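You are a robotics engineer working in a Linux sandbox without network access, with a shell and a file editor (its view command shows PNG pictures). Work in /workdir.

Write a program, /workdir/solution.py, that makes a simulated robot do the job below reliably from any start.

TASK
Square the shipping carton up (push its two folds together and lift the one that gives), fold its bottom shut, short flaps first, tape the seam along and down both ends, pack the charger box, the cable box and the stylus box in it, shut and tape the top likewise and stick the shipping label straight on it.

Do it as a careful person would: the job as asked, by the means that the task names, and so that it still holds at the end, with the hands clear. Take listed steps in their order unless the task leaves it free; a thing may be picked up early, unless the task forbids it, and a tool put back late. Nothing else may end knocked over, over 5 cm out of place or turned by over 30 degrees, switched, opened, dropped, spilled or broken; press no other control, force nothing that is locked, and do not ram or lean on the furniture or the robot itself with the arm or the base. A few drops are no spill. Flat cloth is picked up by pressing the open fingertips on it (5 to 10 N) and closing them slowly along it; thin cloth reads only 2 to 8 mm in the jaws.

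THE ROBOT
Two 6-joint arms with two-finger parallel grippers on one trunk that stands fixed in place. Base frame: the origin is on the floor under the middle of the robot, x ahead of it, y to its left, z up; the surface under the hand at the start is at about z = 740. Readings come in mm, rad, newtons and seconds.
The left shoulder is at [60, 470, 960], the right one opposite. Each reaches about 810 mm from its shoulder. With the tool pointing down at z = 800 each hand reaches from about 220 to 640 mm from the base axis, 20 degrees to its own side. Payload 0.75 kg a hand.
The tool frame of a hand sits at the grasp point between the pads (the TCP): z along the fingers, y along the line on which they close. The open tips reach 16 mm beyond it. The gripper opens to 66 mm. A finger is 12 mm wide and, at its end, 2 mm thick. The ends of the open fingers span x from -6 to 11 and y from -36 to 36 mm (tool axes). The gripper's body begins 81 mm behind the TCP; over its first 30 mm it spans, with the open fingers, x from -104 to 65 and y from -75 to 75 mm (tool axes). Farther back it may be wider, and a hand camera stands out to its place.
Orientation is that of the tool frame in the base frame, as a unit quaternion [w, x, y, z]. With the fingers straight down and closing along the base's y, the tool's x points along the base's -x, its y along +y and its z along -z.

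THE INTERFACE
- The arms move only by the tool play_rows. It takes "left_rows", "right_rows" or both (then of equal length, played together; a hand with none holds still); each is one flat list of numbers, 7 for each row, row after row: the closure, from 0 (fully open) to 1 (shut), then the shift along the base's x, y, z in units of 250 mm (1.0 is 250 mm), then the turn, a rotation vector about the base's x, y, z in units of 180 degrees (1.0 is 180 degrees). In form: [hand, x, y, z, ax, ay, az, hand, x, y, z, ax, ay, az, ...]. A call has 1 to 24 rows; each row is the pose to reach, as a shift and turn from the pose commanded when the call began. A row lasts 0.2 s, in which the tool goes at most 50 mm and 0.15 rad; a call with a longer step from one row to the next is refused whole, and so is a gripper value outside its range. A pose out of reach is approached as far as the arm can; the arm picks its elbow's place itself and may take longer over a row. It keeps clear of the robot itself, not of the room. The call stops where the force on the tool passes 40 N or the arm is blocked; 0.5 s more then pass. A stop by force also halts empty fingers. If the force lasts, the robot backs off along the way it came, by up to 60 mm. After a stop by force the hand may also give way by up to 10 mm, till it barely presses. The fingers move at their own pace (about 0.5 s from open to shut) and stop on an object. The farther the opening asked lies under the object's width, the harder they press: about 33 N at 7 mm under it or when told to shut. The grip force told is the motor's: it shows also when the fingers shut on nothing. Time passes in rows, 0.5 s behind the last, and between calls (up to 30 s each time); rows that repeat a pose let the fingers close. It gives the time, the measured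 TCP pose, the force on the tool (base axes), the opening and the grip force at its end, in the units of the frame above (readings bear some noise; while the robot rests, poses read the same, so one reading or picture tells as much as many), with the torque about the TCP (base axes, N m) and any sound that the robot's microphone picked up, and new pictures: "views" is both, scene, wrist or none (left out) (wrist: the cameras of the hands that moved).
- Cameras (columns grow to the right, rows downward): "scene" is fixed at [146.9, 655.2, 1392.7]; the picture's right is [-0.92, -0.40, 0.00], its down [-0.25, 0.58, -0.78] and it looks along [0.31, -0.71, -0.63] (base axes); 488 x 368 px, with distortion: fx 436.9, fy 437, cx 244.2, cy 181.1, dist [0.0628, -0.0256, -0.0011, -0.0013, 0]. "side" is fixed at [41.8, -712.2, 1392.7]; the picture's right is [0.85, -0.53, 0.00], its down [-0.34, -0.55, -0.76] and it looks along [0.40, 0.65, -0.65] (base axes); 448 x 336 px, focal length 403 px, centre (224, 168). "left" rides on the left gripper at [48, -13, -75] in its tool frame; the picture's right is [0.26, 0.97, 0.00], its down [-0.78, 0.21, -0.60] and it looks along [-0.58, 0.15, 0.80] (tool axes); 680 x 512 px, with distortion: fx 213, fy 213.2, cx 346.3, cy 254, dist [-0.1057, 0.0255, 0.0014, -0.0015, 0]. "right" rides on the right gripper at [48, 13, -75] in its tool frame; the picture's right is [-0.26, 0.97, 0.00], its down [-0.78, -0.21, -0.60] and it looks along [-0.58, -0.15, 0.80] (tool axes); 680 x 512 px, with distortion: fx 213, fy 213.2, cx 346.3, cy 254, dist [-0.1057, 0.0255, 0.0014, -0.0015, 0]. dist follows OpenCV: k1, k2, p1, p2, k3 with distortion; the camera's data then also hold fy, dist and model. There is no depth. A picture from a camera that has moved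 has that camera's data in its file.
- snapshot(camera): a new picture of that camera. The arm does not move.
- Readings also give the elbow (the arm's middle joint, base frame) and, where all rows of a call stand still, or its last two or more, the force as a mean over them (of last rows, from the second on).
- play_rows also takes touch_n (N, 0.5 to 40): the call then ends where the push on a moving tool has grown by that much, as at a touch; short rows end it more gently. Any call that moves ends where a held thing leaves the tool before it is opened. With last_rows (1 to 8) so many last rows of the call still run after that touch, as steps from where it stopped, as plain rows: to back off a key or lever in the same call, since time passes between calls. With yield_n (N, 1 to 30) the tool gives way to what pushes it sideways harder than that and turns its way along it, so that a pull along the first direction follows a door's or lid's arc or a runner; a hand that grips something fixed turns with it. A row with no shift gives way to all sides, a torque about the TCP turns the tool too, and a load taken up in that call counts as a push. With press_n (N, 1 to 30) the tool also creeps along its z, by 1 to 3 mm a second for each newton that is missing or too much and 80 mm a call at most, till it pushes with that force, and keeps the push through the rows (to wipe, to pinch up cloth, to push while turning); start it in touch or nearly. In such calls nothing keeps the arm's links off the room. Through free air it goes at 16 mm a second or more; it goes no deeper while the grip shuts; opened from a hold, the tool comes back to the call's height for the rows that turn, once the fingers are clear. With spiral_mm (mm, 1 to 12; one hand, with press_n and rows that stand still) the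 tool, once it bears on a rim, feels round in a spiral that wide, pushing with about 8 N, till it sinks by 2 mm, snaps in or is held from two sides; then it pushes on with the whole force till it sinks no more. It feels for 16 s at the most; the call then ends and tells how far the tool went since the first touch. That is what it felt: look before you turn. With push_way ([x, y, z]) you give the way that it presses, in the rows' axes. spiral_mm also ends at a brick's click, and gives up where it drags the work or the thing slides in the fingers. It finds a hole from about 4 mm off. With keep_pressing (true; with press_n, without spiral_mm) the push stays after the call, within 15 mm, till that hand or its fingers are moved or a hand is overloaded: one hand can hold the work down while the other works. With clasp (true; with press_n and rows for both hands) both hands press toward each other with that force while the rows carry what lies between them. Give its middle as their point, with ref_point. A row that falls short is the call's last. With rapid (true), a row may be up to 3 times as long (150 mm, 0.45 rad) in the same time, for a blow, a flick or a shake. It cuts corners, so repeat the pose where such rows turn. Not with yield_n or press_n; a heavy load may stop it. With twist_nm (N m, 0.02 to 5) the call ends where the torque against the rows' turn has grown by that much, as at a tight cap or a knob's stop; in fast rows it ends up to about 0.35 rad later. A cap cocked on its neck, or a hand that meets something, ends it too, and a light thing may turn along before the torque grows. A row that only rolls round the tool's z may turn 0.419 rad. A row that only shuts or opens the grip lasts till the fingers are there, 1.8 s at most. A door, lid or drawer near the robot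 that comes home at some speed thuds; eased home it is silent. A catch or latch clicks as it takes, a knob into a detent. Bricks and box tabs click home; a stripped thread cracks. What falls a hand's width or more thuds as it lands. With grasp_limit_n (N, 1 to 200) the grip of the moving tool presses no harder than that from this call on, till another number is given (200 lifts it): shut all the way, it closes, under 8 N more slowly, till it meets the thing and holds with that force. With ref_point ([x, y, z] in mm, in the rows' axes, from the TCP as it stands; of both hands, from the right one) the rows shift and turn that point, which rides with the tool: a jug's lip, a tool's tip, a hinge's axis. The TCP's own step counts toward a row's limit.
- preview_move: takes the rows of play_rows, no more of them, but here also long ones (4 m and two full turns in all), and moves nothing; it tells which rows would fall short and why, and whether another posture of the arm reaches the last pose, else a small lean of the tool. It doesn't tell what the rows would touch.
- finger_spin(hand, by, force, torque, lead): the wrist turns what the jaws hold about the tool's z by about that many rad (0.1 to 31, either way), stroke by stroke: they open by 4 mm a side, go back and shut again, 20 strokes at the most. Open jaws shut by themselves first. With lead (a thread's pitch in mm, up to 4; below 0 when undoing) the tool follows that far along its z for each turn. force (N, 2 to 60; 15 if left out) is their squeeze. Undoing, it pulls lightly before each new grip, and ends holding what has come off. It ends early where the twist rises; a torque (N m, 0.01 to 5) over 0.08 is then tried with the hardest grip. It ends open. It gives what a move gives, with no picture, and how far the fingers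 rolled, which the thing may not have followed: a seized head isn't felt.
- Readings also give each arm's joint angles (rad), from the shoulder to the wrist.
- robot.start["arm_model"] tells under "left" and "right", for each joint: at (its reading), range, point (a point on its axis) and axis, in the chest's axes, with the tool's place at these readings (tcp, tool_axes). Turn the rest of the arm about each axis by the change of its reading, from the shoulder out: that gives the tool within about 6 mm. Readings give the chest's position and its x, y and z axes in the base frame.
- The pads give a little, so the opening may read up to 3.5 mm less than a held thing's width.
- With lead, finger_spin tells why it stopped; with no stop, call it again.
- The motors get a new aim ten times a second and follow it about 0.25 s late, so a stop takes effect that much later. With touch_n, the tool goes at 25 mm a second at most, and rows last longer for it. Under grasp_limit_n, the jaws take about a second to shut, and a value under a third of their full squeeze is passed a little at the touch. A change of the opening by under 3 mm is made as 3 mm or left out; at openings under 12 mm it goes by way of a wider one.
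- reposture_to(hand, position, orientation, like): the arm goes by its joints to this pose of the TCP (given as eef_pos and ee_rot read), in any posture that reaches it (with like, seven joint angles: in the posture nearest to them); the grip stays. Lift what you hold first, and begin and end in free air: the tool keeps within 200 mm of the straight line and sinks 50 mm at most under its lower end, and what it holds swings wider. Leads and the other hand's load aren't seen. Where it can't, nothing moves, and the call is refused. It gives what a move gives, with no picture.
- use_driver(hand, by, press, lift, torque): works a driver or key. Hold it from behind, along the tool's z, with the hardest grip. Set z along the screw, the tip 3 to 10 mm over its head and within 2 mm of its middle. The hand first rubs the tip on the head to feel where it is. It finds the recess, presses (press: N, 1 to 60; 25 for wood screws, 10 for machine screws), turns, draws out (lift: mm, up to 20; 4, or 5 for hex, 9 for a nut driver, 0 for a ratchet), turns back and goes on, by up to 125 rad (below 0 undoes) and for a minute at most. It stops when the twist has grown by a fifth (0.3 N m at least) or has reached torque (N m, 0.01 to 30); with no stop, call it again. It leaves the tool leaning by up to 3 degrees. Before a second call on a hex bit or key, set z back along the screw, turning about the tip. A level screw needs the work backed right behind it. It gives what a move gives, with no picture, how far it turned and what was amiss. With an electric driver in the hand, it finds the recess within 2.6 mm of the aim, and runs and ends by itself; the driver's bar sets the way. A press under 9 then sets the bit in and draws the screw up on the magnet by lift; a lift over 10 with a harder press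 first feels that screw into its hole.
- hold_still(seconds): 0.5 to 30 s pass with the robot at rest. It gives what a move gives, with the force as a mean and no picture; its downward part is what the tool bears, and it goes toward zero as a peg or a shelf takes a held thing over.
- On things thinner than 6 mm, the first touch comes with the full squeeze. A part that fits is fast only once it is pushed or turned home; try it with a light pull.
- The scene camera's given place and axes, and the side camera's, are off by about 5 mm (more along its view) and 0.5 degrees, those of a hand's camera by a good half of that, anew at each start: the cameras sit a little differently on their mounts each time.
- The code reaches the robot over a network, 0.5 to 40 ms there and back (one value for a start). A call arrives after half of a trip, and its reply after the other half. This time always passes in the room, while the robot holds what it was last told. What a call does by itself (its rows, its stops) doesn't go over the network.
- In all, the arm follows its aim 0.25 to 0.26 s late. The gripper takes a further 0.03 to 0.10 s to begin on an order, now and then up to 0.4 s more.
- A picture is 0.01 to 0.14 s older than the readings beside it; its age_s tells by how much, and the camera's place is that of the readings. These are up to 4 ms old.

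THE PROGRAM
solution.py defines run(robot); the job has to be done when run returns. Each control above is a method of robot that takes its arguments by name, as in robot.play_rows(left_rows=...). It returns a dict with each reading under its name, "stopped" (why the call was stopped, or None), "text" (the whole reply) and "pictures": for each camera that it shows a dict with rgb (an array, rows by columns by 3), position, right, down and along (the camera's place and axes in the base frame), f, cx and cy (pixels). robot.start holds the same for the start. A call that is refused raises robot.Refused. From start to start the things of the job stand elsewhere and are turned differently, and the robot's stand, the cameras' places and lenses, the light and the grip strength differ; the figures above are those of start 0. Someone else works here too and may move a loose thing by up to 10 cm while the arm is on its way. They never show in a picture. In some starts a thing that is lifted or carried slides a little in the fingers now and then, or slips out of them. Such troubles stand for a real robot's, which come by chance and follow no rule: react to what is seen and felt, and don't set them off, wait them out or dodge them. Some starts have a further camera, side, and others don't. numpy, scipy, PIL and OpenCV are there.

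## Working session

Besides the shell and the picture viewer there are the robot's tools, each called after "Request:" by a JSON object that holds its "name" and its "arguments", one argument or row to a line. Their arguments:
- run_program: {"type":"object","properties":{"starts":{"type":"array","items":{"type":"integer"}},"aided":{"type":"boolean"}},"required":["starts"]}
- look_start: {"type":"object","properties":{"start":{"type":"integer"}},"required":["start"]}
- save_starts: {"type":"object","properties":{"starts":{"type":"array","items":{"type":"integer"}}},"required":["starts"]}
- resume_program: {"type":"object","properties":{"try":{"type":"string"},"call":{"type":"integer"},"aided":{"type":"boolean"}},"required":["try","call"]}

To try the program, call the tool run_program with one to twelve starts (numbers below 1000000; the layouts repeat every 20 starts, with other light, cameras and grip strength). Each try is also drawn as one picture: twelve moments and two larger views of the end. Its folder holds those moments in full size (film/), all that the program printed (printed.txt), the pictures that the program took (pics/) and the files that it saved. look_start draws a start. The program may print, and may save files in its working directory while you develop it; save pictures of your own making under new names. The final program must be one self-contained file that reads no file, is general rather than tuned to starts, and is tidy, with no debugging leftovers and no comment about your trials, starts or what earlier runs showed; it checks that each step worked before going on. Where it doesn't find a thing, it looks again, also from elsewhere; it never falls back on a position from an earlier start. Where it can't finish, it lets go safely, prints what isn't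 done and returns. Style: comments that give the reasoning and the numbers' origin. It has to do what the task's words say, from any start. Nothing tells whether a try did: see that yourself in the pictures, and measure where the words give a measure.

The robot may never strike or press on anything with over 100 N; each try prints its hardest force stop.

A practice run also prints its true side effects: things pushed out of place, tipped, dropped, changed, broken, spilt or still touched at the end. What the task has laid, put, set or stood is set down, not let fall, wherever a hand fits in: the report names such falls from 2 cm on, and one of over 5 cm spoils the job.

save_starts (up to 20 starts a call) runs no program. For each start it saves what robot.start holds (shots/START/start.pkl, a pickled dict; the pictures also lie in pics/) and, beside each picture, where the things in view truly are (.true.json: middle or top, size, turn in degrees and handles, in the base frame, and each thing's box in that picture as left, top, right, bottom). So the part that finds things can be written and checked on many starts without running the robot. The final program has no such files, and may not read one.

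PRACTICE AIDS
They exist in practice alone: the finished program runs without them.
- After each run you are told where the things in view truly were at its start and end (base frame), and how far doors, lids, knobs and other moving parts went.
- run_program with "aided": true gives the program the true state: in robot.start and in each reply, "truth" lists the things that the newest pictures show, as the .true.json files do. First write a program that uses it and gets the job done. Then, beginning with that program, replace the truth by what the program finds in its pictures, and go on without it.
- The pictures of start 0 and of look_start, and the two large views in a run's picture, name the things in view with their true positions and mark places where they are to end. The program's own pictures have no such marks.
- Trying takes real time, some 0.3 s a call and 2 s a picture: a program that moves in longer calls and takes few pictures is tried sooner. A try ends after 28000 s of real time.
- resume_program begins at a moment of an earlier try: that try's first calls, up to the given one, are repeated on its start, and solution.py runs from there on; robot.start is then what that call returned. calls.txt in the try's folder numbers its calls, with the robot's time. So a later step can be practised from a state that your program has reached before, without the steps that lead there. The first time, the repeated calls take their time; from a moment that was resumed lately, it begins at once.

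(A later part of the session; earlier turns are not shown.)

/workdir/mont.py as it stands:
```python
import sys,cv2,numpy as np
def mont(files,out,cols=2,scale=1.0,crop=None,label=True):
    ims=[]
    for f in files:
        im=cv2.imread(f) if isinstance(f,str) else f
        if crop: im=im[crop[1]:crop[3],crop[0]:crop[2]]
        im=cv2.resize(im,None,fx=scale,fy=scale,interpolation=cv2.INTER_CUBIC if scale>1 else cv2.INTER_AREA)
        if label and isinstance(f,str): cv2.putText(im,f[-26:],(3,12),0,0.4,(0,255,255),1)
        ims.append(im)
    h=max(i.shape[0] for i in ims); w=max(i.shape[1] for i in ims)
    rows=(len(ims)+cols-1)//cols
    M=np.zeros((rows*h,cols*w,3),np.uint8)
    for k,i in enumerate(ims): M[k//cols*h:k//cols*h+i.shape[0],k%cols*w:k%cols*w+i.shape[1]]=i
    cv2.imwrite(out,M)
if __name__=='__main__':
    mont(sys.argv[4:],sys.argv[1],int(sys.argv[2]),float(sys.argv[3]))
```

```bash
cd /workdir && cat src/10_geom.py src/20_motion.py
```

```text
import itertools

import numpy as np
import cv2
from scipy import ndimage, optimize
from scipy.spatial.transform import Rotation

HANDS = ("left", "right")
TABLE = 740.0                   # height of the table top (task sheet)
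EX, EY, EZ = np.eye(3)


class Failed(Exception):
    """A step did not work and cannot be put right."""


# ------------------------------------------------------------------ geometry
# Poses are 4 x 4 matrices in mm; angles in the task's steps are in degrees.

def vec(*a):
    return np.array(a, float)


def unit(v):
    return np.asarray(v, float) / np.linalg.norm(v)


def pose(p=(0, 0, 0), rot=None):
    t = np.eye(4)
    t[:3, 3] = p
    if rot is not None:
        t[:3, :3] = rot
    return t


def shift(x, y, z):
    return pose((x, y, z))


def rot_of(v):
    return cv2.Rodrigues(np.asarray(v, float))[0]


def rotvec(rot):
    return Rotation.from_matrix(rot[:3, :3]).as_rotvec()


def turn(axis, degrees, about=(0, 0, 0)):
    rot = rot_of(unit(axis) * np.radians(degrees))
    return pose(np.asarray(about, float) - rot @ about, rot)


def inv(t):
    return pose(-t[:3, :3].T @ t[:3, 3], t[:3, :3].T)


def at(t, points):
    return np.asarray(points, float) @ t[:3, :3].T + t[:3, 3]


def moved(t, d):
    return pose(t[:3, 3] + d, t[:3, :3])


def aim(p, z, y):
    """Tool pose at p with the fingers along z, closing as nearly along y as can be."""
    z = unit(z)
    y = unit(y - z * np.dot(y, z))
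    return pose(p, np.column_stack([np.cross(y, z), y, z]))


def flat_pose(x, y, yaw, z=TABLE):
    return shift(x, y, z) @ turn(EZ, yaw)


def yaw_of(t):
    return np.degrees(np.arctan2(t[1, 0], t[0, 0]))


def wrap(degrees, period=360.0):
    return (degrees + period / 2) % period - period / 2


def gap(a, b):
    """Distance in mm and angle in rad between two poses."""
    cos = (np.sum(a[:3, :3] * b[:3, :3]) - 1) / 2
    return np.linalg.norm(a[:3, 3] - b[:3, 3]), np.arccos(np.clip(cos, -1, 1))


def blend(a, b, s):
    step = rot_of(s * rotvec(b[:3, :3] @ a[:3, :3].T))
    return pose(a[:3, 3] + s * (b[:3, 3] - a[:3, 3]), step @ a[:3, :3])


def nudged(t, d):
    """The pose shifted by d[:3] and turned about its own origin by the rotation vector d[3:]."""
    return pose(t[:3, 3] + d[:3], rot_of(d[3:6]) @ t[:3, :3])


def offset(a, b):
    """The six numbers that nudge a into b."""
    return np.r_[b[:3, 3] - a[:3, 3], rotvec(b[:3, :3] @ a[:3, :3].T)]


# ---------------------------------------------------------------- kinematics
# Link lengths and joint ranges as robot.start["arm_model"] gives them; its third joint is fixed.

SIDE = {"left": -1, "right": 1}
UPPER_OUT, UPPER, FOREARM, HAND = 60.0, 300.0, 300.0, 199.7
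# Two ranges are cut short: the elbow stays out of the room behind the robot, and bent, since near the
# stretched arm the joints' friction reads as 40 N on the tool.
LIMITS = np.array([[-3.054, 3.054], [-0.9, 1.221], [0.6, 3.106],
                   [-3.054, 3.054], [-1.832, 2.199], [-3.054, 3.054]])
TOOL_AXES = np.array([[0, 0, 1.0], [0, 1, 0], [-1, 0, 0]])


def shoulder(hand):
    return vec(60, -470 * SIDE[hand], 960)


def spin(axis, a):
    c, s = np.cos(a), np.sin(a)
    return np.array([[[1, 0, 0], [0, c, -s], [0, s, c]], [[c, 0, s], [0, 1, 0], [-s, 0, c]],
                     [[c, -s, 0], [s, c, 0], [0, 0, 1]]][axis])


def chain(hand, q):
    """Tool pose, the six joint axes and a point on each."""
    s, top = SIDE[hand], shoulder(hand)
    waist = spin(2, s * q[0])
    elbow = top + waist @ spin(1, q[1]) @ (UPPER_OUT, 0, UPPER)
    fore = waist @ spin(1, q[1] + q[2] - np.pi / 2)
    wrist = elbow + FOREARM * fore[:, 0]
    rolled = fore @ spin(0, s * q[3])
    last = rolled @ spin(1, q[4]) @ spin(0, s * q[5])
    axes = np.array([s * EZ, waist[:, 1], waist[:, 1], s * fore[:, 0], rolled[:, 1], s * last[:, 0]])
    points = np.array([top, top, elbow, wrist, wrist, wrist])
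    return pose(wrist + HAND * last[:, 0], last @ TOOL_AXES), axes, points


def forward(hand, q):
    return chain(hand, q)[0]


def jacobian(hand, q):
    tool, axes, points = chain(hand, q)
    return np.vstack([np.cross(axes, tool[:3, 3] - points).T, axes.T])


def inverse(hand, tool, flip=False):
    """Joint angles with the elbow up; beyond reach the elbow's angle comes out under its limit."""
    s = SIDE[hand]
    w = tool[:3, 3] - HAND * tool[:3, 2] - shoulder(hand)
    heading, out = np.arctan2(w[1], w[0]), np.hypot(w[0], w[1])
    upper, crook = np.hypot(UPPER_OUT, UPPER), np.arctan2(UPPER_OUT, UPPER)
    cos = (w @ w - upper ** 2 - FOREARM ** 2) / (2 * upper * FOREARM)
    bend = np.arccos(np.clip(cos, -1, 1))
    lift = np.arctan2(out, w[2]) - crook - np.arctan2(FOREARM * np.sin(bend), upper + FOREARM * np.cos(bend))
    elbow = bend + crook if cos <= 1 else 1 - cos
    m = (spin(2, heading) @ spin(1, lift + bend + crook - np.pi / 2)).T @ tool[:3, :3] @ TOOL_AXES.T
    f = -1 if flip else 1
    return vec(s * heading, lift, elbow, s * np.arctan2(f * m[1, 0], -f * m[2, 0]),
               f * np.arccos(np.clip(m[0, 0], -1, 1)), s * np.arctan2(f * m[0, 1], f * m[0, 2]))


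# ----------------------------------------------------------------------- arms
# The readings come from the motors. What truly holds differs from them by a fixed offset in each
# joint and a shift of the arm's foot, and the hand's camera sits a little off its place. All poses
# in the task's steps are true ones; Arm converts.

ROW_UNITS = vec(250, 250, 250, np.pi, np.pi, np.pi)
STICTION = vec(3, 10, 7.5, 4, 4, 3) / 1000       # rad that each joint trails its command, measured
SAG = vec(0, 67, 15, 85, 85, 0) / 1e6            # rad for each mm of lever, measured


class Arm:
    def __init__(self, hand):
        self.hand = hand
        self.error = np.zeros(15)     # joint offsets (6), shift of the foot (3), camera mount (6)
        self.trim = np.zeros(6)       # what the joints sag beyond the friction model, rad
        self.opening = 66.0
        self.load = np.zeros((0, 4))  # balls round what the hand holds, in the tool frame

    def read(self, reply):
        w, x, y, z = reply[self.hand + "_ee_rot"]
        self.reading = pose(reply[self.hand + "_eef_pos"], Rotation.from_quat([x, y, z, w]).as_matrix())
        self.joints = np.array(reply[self.hand + "_joint angles"])[[0, 1, 3, 4, 5, 6]]
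        self.force = np.array(reply[self.hand + "_force"])
        self.width = reply[self.hand + "_opening"]

    def forget(self):
        """At the start and after a stop the robot's command is the pose that it reads."""
        self.sent, self.q, self.way = self.reading, self.joints, np.zeros(6)

    def true(self, q, error=None):
        error = self.error if error is None else error
        return moved(forward(self.hand, q + error[:6]), error[6:9])

    @property
    def tool(self):
        """Where the tool truly is."""
        return self.true(self.joints) @ inv(forward(self.hand, self.joints)) @ self.reading

    @property
    def goal(self):
        """Where the tool was last told to be."""
        return self.true(self.q)

    def solve(self, tool, flip):
        return inverse(self.hand, moved(tool, -self.error[6:9]), flip) - self.error[:6]

    def trace(self, poses, q):
        """Joint angles along the poses, going on from q; angles run on past their limits."""
        path = []
        for tool in poses:
            both = [self.solve(tool, flip) for flip in (False, True)]
            both = [q + wrap(b - q, 2 * np.pi) for b in both]
            q = min(both, key=lambda b: np.abs(b - q).sum())
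            path.append(q)

    def command(self, q):
        """The pose to ask for so that the joints, which trail and sag, come to q."""
        step = q - self.q
        self.way = np.clip(self.way + step / 0.002, -1, 1)
        self.q = q
        # Sag and the shoulder's friction grow with the lever (mm) of the weight beyond each joint.
        tool, axes, points = chain(self.hand, q)
        middles = np.tile((points[3] + tool[:3, 3]) / 2, (6, 1))
        middles[1] = 0.35 * points[2] + 0.4 * points[3] + 0.25 * tool[:3, 3]
        lever = (np.cross(middles - points, -EZ) * axes).sum(1)
        lead = self.way * (STICTION + vec(0, 23e-6, 0, 0, 0, 0) * np.abs(lever))
        return forward(self.hand, q + lead - SAG * lever + self.trim)

    def balls(self, q, opening=None):
        """Balls (x, y, z, radius) that cover the arm, its hand and its load."""
        half = (self.opening if opening is None else opening) / 2
        tool, _, points = chain(self.hand, q + self.error[:6])
        fingers = [(x, s * (half + y), z, r) for s in (-1, 1) for x, y, z, r in FINGER]
        local = np.vstack([fingers, BODY, (48, 13 * SIDE[self.hand], -80, 21), self.load])
        links = [points[3] + s * (points[2] - points[3]) for s in np.linspace(0, 1, 7)] + [(points[1] + points[2]) / 2]
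        centres = np.vstack([at(tool, local[:, :3]), links]) + self.error[6:9]
        return np.c_[centres, np.r_[local[:, 3], 40, 40, 42, 42, 42, 45, 55, 55]]


# The gripper as balls in the tool frame, from the task sheet and from the hands' views of each other.
FINGER = [(2, 1, 12, 4), (3, 3, 0, 7), (5, 7, -18, 12), (8, 12, -42, 20), (6, 14, -68, 22)]
BODY = [(-5, y, -100, 26) for y in (-56, -28, 0, 28, 56)] + [
    (-55, 0, -108, 28), (-82, 0, -108, 27), (0, 0, -135, 40), (0, 0, -170, 40)]


def block(frame, size, centre=(0, 0, 0)):
    """An obstacle: the inverse of its pose and half its size."""
    return inv(frame @ pose(centre)), np.asarray(size, float) / 2


def clearance(balls, blocks, others=None):
    """The least gap between the balls and the blocks or the other balls."""
    frames, halves = np.array([b[0] for b in blocks]), np.array([b[1] for b in blocks])
    out = np.abs(balls[:, :3] @ frames[:, :3, :3].transpose(0, 2, 1) + frames[:, None, :3, 3]) - halves[:, None]
    gaps = np.linalg.norm(np.maximum(out, 0), axis=2) + np.minimum(out.max(2), 0) - balls[:, 3]
    if others is None:
        return gaps.min()
    apart = np.linalg.norm(balls[:, None, :3] - others[:, :3], axis=2) - balls[:, 3:] - others[:, 3]
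    return min(gaps.min(), apart.min())


def slack(path):
    """How far the joints stay from their limits, in rad."""
    return min((path - LIMITS[:, 0]).min(), (LIMITS[:, 1] - path).min())


def densify(waypoints, mm, rad):
    """Straight lines through the waypoints ({hand: poses}) in steps that all hands take together."""
    lists = list(waypoints.values())
    out = [[] for _ in lists]
    for i in range(1, len(lists[0])):
        steps = int(max(max(np.divide(gap(w[i - 1], w[i]), (mm, rad))) for w in lists)) + 1
        for rows, w in zip(out, lists):
            rows += [blend(w[i - 1], w[i], (k + 1) / steps) for k in range(steps)]
    return dict(zip(waypoints, out))


def between(a, b, rad):
    steps = int(np.abs((b - a) * (2, 2, 1.5, 1, 1, 0.7)).max() / rad) + 1
    return [a + (b - a) * (k + 1) / steps for k in range(steps)]


def find_way(start, goal, free):
    """Joint waypoints from start to goal by two random trees that grow together (RRT-Connect)."""
    def open_line(a, b):
        return all(free(q) for q in between(a, b, 0.05))

    if open_line(start, goal):
        return [start, goal]
    random = np.random.default_rng(0)
    trees = [[[start]], [[goal]]]
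    for round_ in range(1500):
        spread = vec(0.4, 0.5, 0.5, 0.6, 0.6, 0.6) * (0.5 + round_ / 150)
        target = start + (goal - start) * random.uniform(-0.1, 1.1) + random.normal(size=6) * spread
        target = np.clip(target, LIMITS[:, 0] + 0.1, LIMITS[:, 1] - 0.1)
        ends = []
        for tree in trees[::1 if round_ % 2 else -1]:
            branch = min(tree, key=lambda b: np.abs(b[-1] - target).sum())
            reached = list(itertools.takewhile(free, between(branch[-1], target, 0.05)))
            if not reached:
                break
            tree.append(branch + [reached[-1]])
            ends.append(reached[-1])
            target = reached[-1]
        if len(ends) == 2 and np.allclose(*ends):
            way = trees[0][-1] + trees[1][-1][-2::-1]
            way = [start] + [q for a, b in zip(way, way[1:]) for q in between(a, b, 0.3)]
            short = [0]
            while short[-1] < len(way) - 1:
                short.append(next((k for k in range(len(way) - 1, short[-1] + 1, -1)
                                   if open_line(way[short[-1]], way[k])), short[-1] + 1))
            return [way[k] for k in short]
    raise Failed("no free way for the arm")


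class Rig:
    """Both arms, and the things that they have to keep clear of."""

    def __init__(self, robot):
        self.robot = robot
        self.arms = {hand: Arm(hand) for hand in HANDS}
        self.take(robot.start)
        for arm in self.arms.values():
            arm.forget()
        # The robot's platform has its top at z = 833 and its front at x = 175.
        self.things = {"table": [block(shift(400, 0, TABLE - 100), (3000, 3000, 200))],
                       "robot": [block(shift(0, 0, 815), (350, 1240, 40))]
                       + [block(pose(shoulder(h)), (190, 190, 200), (0, 0, -60)) for h in HANDS]}

    def take(self, reply):
        self.reply = reply
        for arm in self.arms.values():
            arm.read(reply)

    def other(self, hand):
        return self.arms[HANDS[hand == "left"]]

    def blocks(self, ignore=()):
        return [b for name, group in self.things.items() if name not in ignore for b in group]

    def room(self, hand, q, ignore=(), opening=None):
        """The gap between this arm at q and all else."""
        other = self.other(hand)
        return clearance(self.arms[hand].balls(q, opening)[:-2], self.blocks(ignore),
                         None if "arm" in ignore else other.balls(other.q))

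    def play(self, paths, rest=0, **options):
        """Run joint paths of equal length. False if the robot stopped on the way."""
        arms = [self.arms[hand] for hand in paths]
        rows = densify({a.hand: [a.sent] + [a.command(q) for q in paths[a.hand]] for a in arms}, 48, 0.145)
        rows = {hand: poses + poses[-1:] * rest for hand, poses in rows.items()}
        for first in range(0, len(rows[arms[0].hand]), 24):
            part = {a.hand + "_rows": [float(x) for t in rows[a.hand][first:first + 24]
                                       for x in (1 - a.opening / 66, *offset(a.sent, t) / ROW_UNITS)] for a in arms}
            self.take(self.robot.play_rows(**part, **options))
            if self.reply["stopped"]:
                for arm in self.arms.values():
                    arm.forget()
                return False
            if "out of reach" in self.reply["text"]:
                # The call has ended at a pose that is not told; a move to where it is makes it known.
                for arm in arms:
                    self.reposture(arm.hand, arm.joints)
                return False
            for arm in arms:
                arm.sent = rows[arm.hand][first:first + 24][-1]
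        return True

    def line(self, waypoints, speed=100, rest=0, **options):
        """Straight lines through true poses ({hand: pose or poses}), at about this speed in mm/s."""
        waypoints = {hand: [self.arms[hand].goal] + list(np.reshape(w, (-1, 4, 4))) for hand, w in waypoints.items()}
        paths = {hand: self.arms[hand].trace(poses, self.arms[hand].q)
                 for hand, poses in densify(waypoints, speed / 5, min(speed / 1200, 0.12)).items()}
        if min(slack(path) for path in paths.values()) < -0.01:
            raise Failed("a move lies out of the arm's reach")
        return self.play(paths, rest, **options)

    def settle(self, *hands, within=1.5):
        """Take out what the joints still lack; only for hands that touch nothing."""
        for _ in range(3):
            arms = [a for a in map(self.arms.get, hands) if gap(a.tool, a.goal)[0] > within]
            if not arms:
                return
            for arm in arms:
                lack = arm.q - arm.trace([arm.tool], arm.q)[0]
                arm.way = np.where(lack * arm.way < -0.003, -0.5 * arm.way, arm.way)
                arm.trim = np.clip(arm.trim + lack, -0.06, 0.06)
            self.play({arm.hand: [arm.q] for arm in arms})

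    def grip(self, openings, rest=0, **options):
        for hand, opening in openings.items():
            self.arms[hand].opening = opening
        return self.play({hand: [self.arms[hand].q] for hand in openings}, rest, **options)

    def rate(self, hand, poses, ignore=(), opening=None, enough=15):
        """The better wrist posture for a run of poses: (merit, first joint angles, least gap)."""
        arm = self.arms[hand]
        poses = [poses[0]] + densify({hand: poses}, 25, 0.15)[hand]
        best = (-np.inf, None, -np.inf)
        for flip in (False, True):
            path = arm.trace(poses, arm.solve(poses[0], flip))
            spare = slack(path)
            if spare < 0.03 or np.abs(path[:, 4]).min() < 0.12:
                continue
            gap_ = min(self.room(hand, q, ignore, opening) for q in path)
            # A straight wrist swings round fast, so it costs merit, as do joints near their ends.
            swing = np.abs(np.diff(path[:, 3])).max(initial=0)
            merit = (min(gap_, enough) + 30 * min(spare, 0.25) - 60 * max(swing - 0.25, 0)
                     - 0.5 * np.abs(path[0] - arm.q).sum() - 2 * max(np.abs(path[:, 3]).max() - 1.6, 0))
            best = max(best, (merit, path[0], gap_), key=lambda b: b[0])
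        return best

    def choose(self, hand, runs, ignore=(), opening=None, least=0, enough=15):
        """The best of several runs of poses, and the joint angles at which to begin it."""
        rated = [(*self.rate(hand, run, ignore, opening, enough), run) for run in runs]
        _, q, gap_, run = max(rated, key=lambda r: r[0])
        print("   choose", hand, len(runs), sum(r[1] is not None for r in rated), "gap %.0f" % gap_, q)
        if gap_ < least:
            raise Failed("the %s hand has no room" % hand)
        return run, q

    def travel(self, hand, goal, ignore=(), margin=30):
        """Go to joint angles, or to a pose, round all that is known to stand in the way."""
        arm = self.arms[hand]
        if np.ndim(goal) == 2:
            goal = self.rate(hand, [goal], ignore)[1]
            if goal is None:
                raise Failed("a place lies out of the arm's reach")
        ends = [(arm.true(q), self.room(hand, q, ignore)) for q in (arm.q, goal)]

        def free(q):
            # The margin narrows toward an end that is itself close to something.
            tool = arm.true(q)
            need = min(margin, *(gap_ - 2 + 0.15 * gap(tool, end)[0] for end, gap_ in ends))
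            return self.room(hand, q, ignore) >= need

        way = find_way(arm.q, goal, free)
        path = [q for a, b in zip(way, way[1:]) for q in between(a, b, 0.11)]
        # Poses do not tell the wrist which way to bend on from straight; there it goes by its joints.
        straight = ndimage.binary_dilation([abs(q[4]) < 0.15 for q in path])
        for by_joints, run in itertools.groupby(zip(straight, path), key=lambda s: s[0]):
            run = [q for _, q in run]
            if not (all(self.reposture(hand, q) for q in run[::-6][::-1]) if by_joints else self.play({hand: run})):
                raise Failed("the %s arm did not get through" % hand)

    def reposture(self, hand, q):
        arm, tool = self.arms[hand], forward(hand, q)
        x, y, z, w = Rotation.from_matrix(tool[:3, :3]).as_quat()
        self.take(self.robot.reposture_to(hand=hand, position=tool[:3, 3].tolist(), orientation=[w, x, y, z],
                                          like=np.insert(q, 2, 0).tolist()))
        for stopped in self.arms.values() if self.reply["stopped"] else [arm]:
            stopped.forget()
        return not self.reply["stopped"]
```

```bash
cd /workdir && cat src/30_view.py src/40_calibrate.py
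```

```text
# ------------------------------------------------------------------- pictures

class View:
    """A picture with its camera's lens and pose (x right, y down, z along)."""

    def __init__(self, picture):
        self.rgb = np.asarray(picture["rgb"], np.float32)
        # Differences of logarithms depend neither on the brightness nor on the colour cast.
        self.log = np.log(cv2.GaussianBlur(self.rgb, (0, 0), 0.8) + 6)
        self.focal = vec(picture["f"], picture.get("fy", picture["f"]))
        self.centre = vec(picture["cx"], picture["cy"])
        self.dist = np.asarray(picture.get("dist", np.zeros(5)), float)
        u, _, v = np.linalg.svd(np.column_stack([picture["right"], picture["down"], picture["along"]]))
        self.camera = pose(picture["position"], u @ v)
        self.free = np.ones(self.rgb.shape[:2], np.uint8)

    def project(self, points, camera=None):
        """Pixels of points; far off the picture for those behind the lens or outside its field."""
        camera = self.camera if camera is None else camera
        c = (points - camera[:3, 3]) @ camera[:3, :3]
        depth = np.maximum(c[..., 2], 1.0)
        x, y = c[..., 0] / depth, c[..., 1] / depth
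        r2 = x * x + y * y
        k1, k2, p1, p2 = self.dist[:4]
        scale = 1 + k1 * r2 + k2 * r2 * r2
        pixels = np.stack([x * scale + 2 * p1 * x * y + p2 * (r2 + 2 * x * x),
                           y * scale + p1 * (r2 + 2 * y * y) + 2 * p2 * x * y], -1) * self.focal + self.centre
        pixels[(c[..., 2] <= 1) | (r2 > (6 if k2 > 0 else 1))] = -1000
        return pixels

    def rays(self, pixels):
        """Directions in the base frame that the pixels look along."""
        lens = np.array([[self.focal[0], 0, self.centre[0]], [0, self.focal[1], self.centre[1]], [0, 0, 1]])
        plain = cv2.undistortPointsIter(np.asarray(pixels, float).reshape(-1, 1, 2), lens, self.dist, None, None,
                                        (cv2.TERM_CRITERIA_COUNT, 30, 0))[:, 0]
        return np.c_[plain, np.ones(len(plain))] @ self.camera[:3, :3].T

    def on_plane(self, pixels, height):
        rays = self.rays(pixels)
        eye = self.camera[:3, 3]
        return eye + rays * ((height - eye[2]) / np.minimum(rays[:, 2], -1e-3))[:, None]

    def sample(self, image, pixels, border=0):
        flat = np.asarray(pixels, np.float32).reshape(-1, 2)
        padded = np.r_[flat, np.zeros((-len(flat) % 1024, 2), np.float32)].reshape(-1, 1024, 2)
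        out = cv2.remap(image, padded, None, cv2.INTER_LINEAR, borderValue=border)
        return out.reshape((-1,) + image.shape[2:])[:len(flat)].reshape(pixels.shape[:-1] + image.shape[2:])

    def sees(self, pixels):
        return self.sample(self.free * 255, pixels) == 255

    def hide(self, balls):
        """Mark what lies behind these balls as not seen."""
        height, width = self.free.shape
        grid = np.dstack(np.meshgrid(np.arange(1.5, width, 4), np.arange(1.5, height, 4)))
        hidden = behind(self.camera[:3, 3], self.rays(grid), balls).reshape(grid.shape[:2])
        self.free[np.kron(hidden, np.ones((4, 4)))[:height, :width] > 0] = 0

    def across(self, points, tangents, camera=None):
        """Pixels of points on edges, and the edges' normals there: outward where a face lies to the left."""
        pixels = self.project(points, camera)
        along = self.project(points + tangents, camera) - pixels
        along /= np.linalg.norm(along, axis=-1, keepdims=True) + 1e-9
        return pixels, np.stack([-along[..., 1], along[..., 0]], -1)

    def edges(self, image, points, tangents, reach, camera=None, signed=True, least=0.05):
        """The strongest step of the image within reach (pixels) across each edge point."""
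        pixels, normals = self.across(points, tangents, camera)
        s = np.arange(-reach - 1.5, reach + 1.6, 0.5)
        grid = pixels[:, None] + normals[:, None] * s[:, None]
        sideways = normals[:, None, ::-1] * (1.5, -1.5)
        profile = sum(self.sample(image, grid + k * sideways) for k in (-1, 0, 1)) / 3
        step, s = profile[:, :-4] - profile[:, 4:], s[2:-2]
        step = step if signed else np.linalg.norm(step.reshape(step.shape[:2] + (-1,)), axis=2)
        # Very strong steps count little more than clear ones, so that the nearer of two wins.
        k = np.argmax(np.minimum(step, 0.3 + 0.2 * step) * np.exp(-0.5 * (s / reach) ** 2), 1).clip(1, len(s) - 2)
        a, b, c = (step[np.arange(len(k)), k + d] for d in (-1, 0, 1))
        found = s[k] + 0.5 * np.clip((a - c) / (2 * (a - 2 * b + c) - 1e-9), -0.5, 0.5)
        seen = self.sees(grid).all(1)
        return pixels + normals * found[:, None], normals, seen & (b > least) & (b >= np.maximum(a, c)), seen


def behind(eye, rays, balls):
    """Which rays from the eye meet one of the balls (those round the eye itself apart)."""
    centres = balls[:, :3] - eye
    distance = np.linalg.norm(centres, axis=1)
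    cos = np.sqrt(1 - np.minimum(balls[:, 3] / distance, 1) ** 2)
    outside = distance > balls[:, 3] + 5
    rays = rays / np.linalg.norm(rays, axis=1, keepdims=True)
    return (rays @ (centres / distance[:, None]).T > cos)[:, outside].any(1)


def edge_points(segments, count):
    """Points spread over the segments, and the segments' directions at them."""
    segments = np.asarray(segments, float)
    s = np.linspace(0.07, 0.93, count)[:, None]
    points = segments[:, None, 0] * (1 - s) + segments[:, None, 1] * s
    along = segments[:, 1] - segments[:, 0]
    return points.reshape(-1, 3), np.repeat(along / np.linalg.norm(along, axis=1, keepdims=True), count, 0)


def placed_camera(view, arm, error=None):
    """The true pose of a hand's camera when it took the view."""
    error = arm.error if error is None else error
    told = inv(forward(arm.hand, view.joints)) @ view.told
    return arm.true(view.joints, error) @ nudged(told, error[9:])


def look(rig, hand):
    arm = rig.arms[hand]
    view = View(rig.robot.snapshot(camera=hand)["pictures"][hand])
    view.hand, view.told, view.joints = hand, view.camera, arm.joints
    view.camera = placed_camera(view, arm)
    view.hide(np.vstack([a.balls(a.joints, a.width) for a in rig.arms.values()]))
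    return view


def viewpoints(rig, hand, target, distances, tilts, count=400):
    """Joint angles, found by chance, at which the hand points at the target from free air."""
    arm, random, found = rig.arms[hand], np.random.default_rng(1), []
    for _ in range(count):
        z = (turn(EZ, random.uniform(0, 360)) @ turn(EX, random.uniform(*tilts)))[:3, :3] @ -EZ
        tool = aim(target - z * random.uniform(*distances), z, random.normal(size=3))
        for flip in (False, True):
            q = arm.solve(tool, flip)
            if slack(q) > 0.2 and abs(q[3]) < 1.5 and abs(q[5]) < 2.2 and abs(q[4]) > 0.25 and rig.room(hand, q) > 30:
                found.append(q)
    return found


# ---------------------------------------------------------------- calibration
# The flat carton is the pattern. Its frame: origin on the table under its middle, x toward the top
# flaps, y toward the left fold. It is 370 x 254 mm; the long flaps reach to 127, the short to 123.

def flat_outline():
    """The flat carton's upper edges, the card to their left; the first ten make the outline."""
    def top(x, y):
        return x, y, 12.5 if y < 35 else 11.5 - 0.03 * (y - 38)
    outline = [(127, -182, 127, 32), (123, 38, 123, 182), (53, -182, 127, -182), (123, 182, 53, 182)]
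    slots = [(127, 32, 53, 32), (53, 38, 123, 38)]
    folds = [(-48, -185, 48, -185), (48, 185, -48, 185)]

    def mirrored(lines):
        return lines + [(-c, d, -a, b) for a, b, c, d in lines]
    return [(top(a, b), top(c, d)) for a, b, c, d in mirrored(outline) + folds + mirrored(slots)]


def card_image(view):
    """Card is brighter than the wood, and yellower."""
    return 2 * view.log[..., 1] - view.log[..., 0]


def slopes(view, image, blur):
    smooth = cv2.GaussianBlur(image, (0, 0), blur)
    return np.dstack([cv2.Sobel(smooth, cv2.CV_32F, *d) / 8 * view.free for d in ((1, 0), (0, 1))])


def find_flat(view, x=(230, 600), y=(-480, -60), yaw=(-40, 50)):
    """The flat carton's pose that fits the view best, roughly."""
    slope = slopes(view, card_image(view), 3.5)
    points, tangents = edge_points(flat_outline()[:10], 5)
    spots = np.dstack(np.meshgrid(np.arange(*x, 8), np.arange(*y, 8), TABLE)[:3]).reshape(-1, 1, 3)
    best = (-np.inf, None)
    for angle in np.arange(*yaw, 3):
        turned = turn(EZ, angle)
        pixels, normals = view.across(spots + at(turned, points), at(turned, tangents))
        score = np.clip(-(view.sample(slope, pixels) * normals).sum(2), -0.01, 0.025).sum(1)
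        best = max(best, (score.max(), pose(spots[score.argmax(), 0]) @ turned), key=lambda b: b[0])
    return best[1]


def locate_camera(view, flat, degrees):
    """The camera's pose over the flat carton and its covariance; None if the edges do not fit."""
    points, tangents = edge_points(flat_outline(), 14)
    points, tangents = at(flat, points), tangents @ flat[:3, :3].T
    image = card_image(view)
    slope = slopes(view, image, 2.5)

    def score(d):
        pixels, normals = view.across(points[:140:2], tangents[:140:2], nudged(view.camera, d))
        return np.clip(-(view.sample(slope, pixels) * normals).sum(1), 0, 0.03).sum()

    steps = np.radians(np.arange(-degrees, degrees + 0.1, 1.5))
    d = max((vec(0, 0, 0, *w) for w in itertools.product(steps, repeat=3)), key=score)
    for reach in (12, 10, 7, 5, 3, 2.5):
        pixels, normals, good, seen = view.edges(image, points, tangents, reach, nudged(view.camera, d))
        good[140:] &= reach <= 5
        if good.sum() < 40:
            return None

        def misfit(d):
            return np.r_[((view.project(points, nudged(view.camera, d)) - pixels) * normals).sum(1)[good], d[:3] / 30]

        fit = optimize.least_squares(misfit, d, loss="soft_l1", f_scale=reach / 6, x_scale=[1] * 3 + [0.005] * 3)
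        d = fit.x
    if (np.abs(fit.fun) < 0.7).sum() < 0.65 * seen.sum():
        return None
    return inv(flat) @ nudged(view.camera, d), np.linalg.inv(fit.jac.T @ fit.jac)


# How large each error may be, from the task sheet: joints (rad), foot, camera place (mm) and axes.
ERROR_SIZE = np.r_[np.radians([0.5, 0.5, 0.5, 3, 3, 3]), 4, 4, 4, 2.5, 2.5, 2.5, np.radians([0.3] * 3)]


def adjust(rig, sightings, flat):
    """Fit the arms' errors and the carton's pose to the sightings; gives that pose and their misfits."""
    noise = np.diag(np.r_[[0.7] * 3, [0.002] * 3] ** 2)
    weights = [np.linalg.inv(np.linalg.cholesky(spread + noise)) for _, _, spread in sightings]

    def misfit(x):
        errors = dict(zip(HANDS, x[3:].reshape(2, -1) * ERROR_SIZE))
        return np.concatenate([weight @ offset(placed_camera(view, rig.arms[view.hand], errors[view.hand]),
                                               flat_pose(*x[:3]) @ seen)
                               for (view, seen, _), weight in zip(sightings, weights)] + [x[3:]])

    start = np.concatenate([flat[:2, 3], [yaw_of(flat)]] + [rig.arms[hand].error / ERROR_SIZE for hand in HANDS])
    fit = optimize.least_squares(misfit, start, loss="soft_l1", f_scale=2.5)
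    for hand, error in zip(HANDS, fit.x[3:].reshape(2, -1) * ERROR_SIZE):
        rig.arms[hand].error = error
    return flat_pose(*fit.x[:3]), np.linalg.norm(fit.fun[:6 * len(sightings)].reshape(-1, 6), axis=1)


def park(rig, hand):
    """High up on the hand's own side, out of the other's way."""
    rig.travel(hand, vec(0.35, -0.35, 1.75, 0, 1.65, 0.35))


def calibrate(rig):
    """Look at the flat carton from many postures. Gives its pose and the views."""
    views, sightings, flat = [], [], None
    for hand in HANDS:
        rig.reposture(hand, rig.arms[hand].joints)
    rig.travel("right", aim((330, -270, 1090), (0.1, 0, -1), EY))
    park(rig, "left")
    for hand in ("right", "left"):
        arm = rig.arms[hand]
        if flat is None:
            flat = find_flat(look(rig, hand))
        choice = viewpoints(rig, hand, flat[:3, 3], (220, 420), (0, 60), 1500)
        visited, count = [], 0
        while count < 7 and len(visited) < 14 and choice:
            # Postures that differ most tell the joints' errors apart best.
            q = max(choice, key=lambda q: min((np.linalg.norm((q - v) * (2, 2, 2, 1, 1, 0.5)) for v in visited),
                                              default=-np.abs(q - arm.q).sum()))
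            visited.append(q)
            rig.travel(hand, q)
            views.append(look(rig, hand))
            sighting = locate_camera(views[-1], flat, 3 if count >= 2 else 9)
            print(hand, np.round(q, 1), sighting is not None)
            if sighting is not None:
                count += 1
                sightings.append((views[-1],) + sighting)
                flat, misfits = adjust(rig, sightings, flat)
        park(rig, hand)
    print(np.round(misfits, 1))
    for view in views:
        view.camera = placed_camera(view, rig.arms[view.hand])
    return flat, views
```

```bash
cd /workdir && cat exp/h.py; for f in e5 e6 e7 e8; do echo "--- $f"; cat exp/$f.py; done; cat mk.sh o pv ld.py
```

```text
import pickle,sys,json,time
np.set_printoptions(precision=1,suppress=True,linewidth=200)
class Rec:
    def __init__(s,robot): s.robot=robot; s.start=robot.start; s.log=[]; s.n=0; s.truth={}; s.upd(robot.start); s.Refused=robot.Refused
    def upd(s,r):
        for t in r.get('truth') or []: s.truth[t['name']]=dict(t,n=s.n)
    def __getattr__(s,k):
        def f(**a):
            r=getattr(s.robot,k)(**a); s.n+=1; s.upd(r); d=dict(r); d['n']=s.n; d['call']=k
            if RIG: d['err']={h:RIG[0].arms[h].error.copy() for h in HANDS}
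            s.log.append(d)
            if r.get('stopped'): print('  #%d STOP'%s.n,r['stopped'])
            for l in r['text'].split('\n'):
                if ('reach' in l or not l.startswith(('t:','left','right','chest','truth','stopped'))) and l.strip() and k!='snapshot': print('  #%d'%s.n,l[:200])
            return r
        return f
RIG=[]
def DOWN(*p): return aim(p,-EZ,EY)
def st(tag=''):
    g=RIG[0]; T=g.robot.truth; o='#%d %s'%(g.robot.n,tag)
    for h in HANDS:
        a=g.arms[h]; e=offset(a.goal,a.tool); o+=f" {h[0]}{a.tool[:3,3].round().astype(int)} e{e[:3].round().astype(int)} F{a.force.round().astype(int)} w{a.width:.0f}"
    c=T.get('shipping carton'); P='shipping carton '
    w=lambda n: '%d'%T[P+n]['now']+('' if T[P+n]['n']==g.robot.n else '?') if P+n in T else '-'
    if c: o+=f" C {np.array(c['centre']).astype(int)} y{c['yaw']:.0f} t{c['tilt']}{'' if c['n']==g.robot.n else '?'} wall {w('left wall')},{w('right wall')}"+''.join(' '+e[0]+':'+','.join(w(s+' '+e+' flap') for s in('left','right','front','back')) for e in('bottom','top'))
    print(o)
def snap(*cams):
    for c in cams or ('scene',): RIG[0].robot.snapshot(camera=c)
def save(**k):
    g=RIG[0]; pickle.dump(dict(k,arms={h:dict(vars(g.arms[h])) for h in HANDS},things=g.things,n=g.robot.n+BASE[0],truth=g.robot.truth),open('state_%d.pkl'%(g.robot.n+BASE[0]),'wb')); print('saved at',g.robot.n+BASE[0])
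BASE=[0]
def run(robot):
    R=Rec(robot); g=Rig(R); RIG.append(g); so=sys.stdout; sys.stdout=open('out.txt','w'); S={}
    if STATE:
        S=pickle.loads(STATE); g.things=S['things']; BASE[0]=S['n']
        for k,t in S['truth'].items(): R.truth.setdefault(k,dict(t,n=-1))
        for h in HANDS: vars(g.arms[h]).update(S['arms'][h])
    try: main(g,S)
    except Exception:
        import traceback; traceback.print_exc(file=sys.stdout); print('EXC',file=so)
    finally: sys.stdout.close(); sys.stdout=so; pickle.dump(R.log,open('log.pkl','wb'))
def tpose(name):
    t=RIG[0].robot.truth[name]; return flat_pose(t['centre'][0],t['centre'][1],t['yaw'],t['centre'][2])
def truth_things(g):
    T=g.robot.truth; g.things.pop('unknown',None)
    for n in('charger box','cable box','stylus box','label feeder','shipping label'):
        if n in T: g.things[n]=[block(tpose(n),np.maximum(T[n]['size'],2))]
    if 'red tape gun' in T: F=tpose('red tape gun'); g.things['gun']=[block(F,(110,110,58),(35,3,0)),block(F,(307,50,58),(0,-15,0))]
    if 'leaflet' in T: F=tpose('leaflet'); g.things['leaflet']=[block(F@shift(0,s*48,0)@turn(EX,s*20),(420,4,282)) for s in(-1,1)]
def direction(heading,dip): return (turn(EZ,heading)@turn(EY,dip))[:3,0]
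def tipped(p,heading,dip,roll=0,tip=(2,0,16)):
    "tool pose with its tip point at p; roll 0: jaws level, camera underneath"
    return pose(p)@turn(EZ,heading)@turn(EY,dip)@pose(rot=TOOL_AXES)@turn(EZ,roll)@pose(-np.array(tip,float))
def move_box(g,hand,name,to):
    F=tpose(name); w=g.robot.truth[name]['size'][1]; h=g.robot.truth[name]['size'][2]
    runs=[]
    for s in(1,-1):
        G=aim(F[:3,3]*(1,1,0)+(0,0,TABLE+max(h-12,22)),-EZ,s*F[:3,1]); G2=to@inv(F)@G
        runs.append([moved(G,(0,0,70)),G,moved(G,(0,0,70)),moved(G2,(0,0,70)),G2])
    run,q=g.choose(hand,runs,ignore=[name],opening=66)
    g.grip({hand:66}); g.travel(hand,q); g.settle(hand); st('above'); g.line({hand:run[1]}); g.settle(hand); st('at')
    g.grip({hand:0},grasp_limit_n=12); st('grip'); print(g.reply[hand+'_finger_force'])
    g.line({hand:run[2:]}); g.settle(hand); st('put'); g.grip({hand:66}); g.line({hand:run[3]})
    g.things[name]=[block(to,g.robot.truth[name]['size'])]
def gun_balls(GT):
    P=[(38,10,0,60),(143,-47,-12,14),(143,-47,12,14),(100,-20,0,30)]+[(x,-17,0,20) for x in(-140,-110,-80)]
    P=np.array(P,float); return np.c_[at(GT,P[:,:3]),P[:,3]]
def gst():
    t=RIG[0].robot.truth.get('red tape gun'); print('      gun',{k:v for k,v in t.items() if k not in('name','box','size')})
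--- e5
def main(g,S):
    g.things['unknown']=[block(shift(400,0,TABLE),(1000,2000,180)),block(shift(780,-200,TABLE),(500,1200,540))]
    t=time.process_time()
    flat,views=calibrate(g)
    print(flat[:3,3],yaw_of(flat),time.process_time()-t); st()
    for h in HANDS: e=g.arms[h].error; print(h,np.degrees(e[:6]),e[6:12],np.degrees(e[12:]))
    snap()
    pickle.dump(views,open('views.pkl','wb')) if 0 else None
    save(flat=flat)
--- e6
def main(g,S):
    truth_things(g); flat=S['flat']@shift(0,-1,0)
    g.grip({'left':0},grasp_limit_n=200)
    runs=[[moved(T,(0,10,80)),moved(T,(0,6,0)),T] for s in (1,-1) for T in [flat@tipped((0,186,0.5),-90,dip,90*s,(4,0,16)) for dip in (45,48)]]
    L,q=g.choose('left',runs,ignore=['table'])
    g.travel('left',q); g.settle('left'); g.line({'left':L[1]}); g.line({'left':moved(L[1],(0,0,-6))}); st('pressed')
    def fold(a,r=150): return vec(0,-35-r*np.cos(np.radians(a)),3.7+r*np.sin(np.radians(a)))
    def T(a,s=1,r=150): return flat@tipped(fold(a,r),90,62-a*.25,90*s,(4,-33*s,16))
    runs=[[moved(T(2,s),(0,-12,80)),moved(T(2,s),(0,-6,0)),moved(T(2,s),(0,0,0))]+[T(a,s) for a in(10,30,50,70,90)] for s in(1,-1)]
    R,q=g.choose('right',runs,ignore=['table'],least=-5); s=1 if R is runs[0] else -1
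    g.travel('right',q); g.settle('right'); g.line({'right':R[1]}); g.settle('right',within=.7); st('down')
    L0=moved(L[2],(0,0,-6))
    g.line({'left':L0,'right':R[2]},speed=30); st('touch')
    g.line({'right':moved(R[2],(0,20,0)),'left':moved(L0,(0,-9,0))},speed=50); st('push')
    for a in(4,6,10): g.line({'right':moved(T(a,s),(0,19,0))},speed=50); st(a)
    for a in(20,30,40,50,60,70,80,90):
        g.line({'right':moved(T(a,s),(0,7,0)),'left':moved(L0,(0,-3,0))},speed=50); st(a)
        if a in(30,90): snap('right','left','scene'); save(flat=flat,s=s)
    g.line({'right':moved(g.arms['right'].goal,(0,-120,40))},speed=40); snap(); st('released')
    g.robot.hold_still(seconds=10); st('later')
--- e7
def main(g,S):
    truth_things(g); F=tpose('red tape gun'); print(g.robot.truth['red tape gun'])
    V=[]
    for p,hd,dip,d in(((-90,0,0),0,90,110),((30,0,0),0,90,130),((130,0,0),0,90,90),((130,0,0),90,45,110),((130,0,0),-90,50,110),((-60,0,0),90,45,130),((135,0,0),170,60,110)):
        runs=[[F@tipped(p,hd,dip,r,(20,0,d))] for r in range(0,360,30)]
        try: run,q=g.choose('right',runs,least=8)
        except Failed: continue
        g.travel('right',q); V.append(look(g,'right'))
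    pickle.dump([vars(v) for v in V],open('views.pkl','wb'))
--- e8
def main(g,S):
    truth_things(g); F=tpose('red tape gun'); flat=S['flat']; a=g.arms['right']
    G=F@shift(0,2,0)@tipped((-47,-17.5,-23),0,90,0,(4,0,16))
    g.grip({'right':50},grasp_limit_n=200)
    run,q=g.choose('right',[[moved(G,(0,0,80)),G]],ignore=['gun','table'])
    g.travel('right',q); g.settle('right'); g.line({'right':G}); g.settle('right'); st('at'); snap('right'); gst()
    g.grip({'right':0}); st('grip'); print(g.reply['right_finger_force']); snap('right'); gst()
    GT=inv(a.tool)@F@shift(0,2,0); a.load=gun_balls(GT); del g.things['gun']
    g.line({'right':moved(G,(0,0,100))},speed=60); st('lift'); snap('right'); gst()
    g.line({'right':moved(G,(0,0,99))}); st('down1');g.line({'right':moved(G,(0,0,90))}); st('down10')
    def U(p,phi,hd=0): # roller centre at p, tool heading hd
        return pose(p)@turn(EZ,hd)@turn(EX,phi)@pose(rot=np.array([[0,0,-1],[0,-1,0],[-1,0,0.]]))@shift(-143,47,0)@inv(GT)
    p0=at(flat,(0,-130,12.5+12))
    run,q=g.choose('right',[[U(p0+(0,0,60),0),U(p0,0),U(p0+(0,120,0),0)]],ignore=['table'])
    g.travel('right',q); g.settle('right'); st('over'); snap('right','scene'); gst()
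    save(flat=flat,GT=GT)
#!/bin/bash
# mk.sh exp/eN.py [state.pkl] : experiment build
cd /workdir
{ cat src/[1-4]*.py; [ -n "$MORE" ] && cat $MORE; cat exp/h.py; python3 -c "
import sys
print('STATE=',repr(open(sys.argv[1],'rb').read()) if len(sys.argv)>1 else None)" $2; cat $1; } > solution.py
python3 -m py_compile solution.py && rm -rf __pycache__
#!/bin/bash
cd /workdir; D=$(ls -d runs/* | tail -1); echo $D; cat $D/out.txt
#!/bin/bash
# pv N cols scale : montage of the newest run's last N pictures
cd /workdir; D=$(ls -d runs/* | tail -1); python3 mont.py v/a.png ${2:-3} ${3:-0.7} $(ls $D/pics/*.png | sort | tail -$1)
import glob,pickle,json,os
for f in sorted(glob.glob('/workdir/src/*.py')): exec(compile(open(f).read(),f,'exec'))
from mont import mont
np.set_printoptions(precision=2,suppress=True,linewidth=200)
def last(k=1): return sorted(glob.glob('runs/*'))[-k]
def rpose(r,h):
    w,x,y,z=r[h+'_ee_rot']; return pose(r[h+'_eef_pos'],Rotation.from_quat([x,y,z,w]).as_matrix())
def q6(r,h): return np.array(r[h+'_joint angles'])[[0,1,3,4,5,6]]
def things(s):
    T={}
    for f in glob.glob(f'shots/{s}/pics/*.true.json'):
        for t in json.load(open(f))['things']: T[t['name']]=t
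    return T
def load(D): return pickle.load(open(D+'/log.pkl','rb'))
def plane(v,T,u0,u1,v0,v1,s=2,grid=20,gain=1.0):
    "picture of the plane z=0 of frame T; columns = T's x, rows = T's y"
    X,Y=np.meshgrid(np.arange(u0,u1,1/s),np.arange(v0,v1,1/s)); P=at(T,np.dstack([X,Y,0*X]))
    im=np.clip(v.sample(v.rgb,v.project(P))*gain,0,255).astype(np.uint8)[:,:,::-1].copy()
    if grid:
        for x in range(-1000,1000,grid):
            if u0<x<u1: im[::3,int((x-u0)*s)]=(0,255,255); cv2.putText(im,str(x),(int((x-u0)*s)+1,10),0,.33,(0,0,255),1)
            if v0<x<v1: im[int((x-v0)*s),::3]=(0,255,255); cv2.putText(im,str(x),(0,int((x-v0)*s)-1),0,.33,(0,0,255),1)
    return im
def views(f):
    out=[]
    for d in pickle.load(open(f,'rb')):
        v=View.__new__(View); vars(v).update(d); out.append(v)
    return out
def bgr(v): return np.clip(v.rgb,0,255).astype(np.uint8)[:,:,::-1].copy()
```

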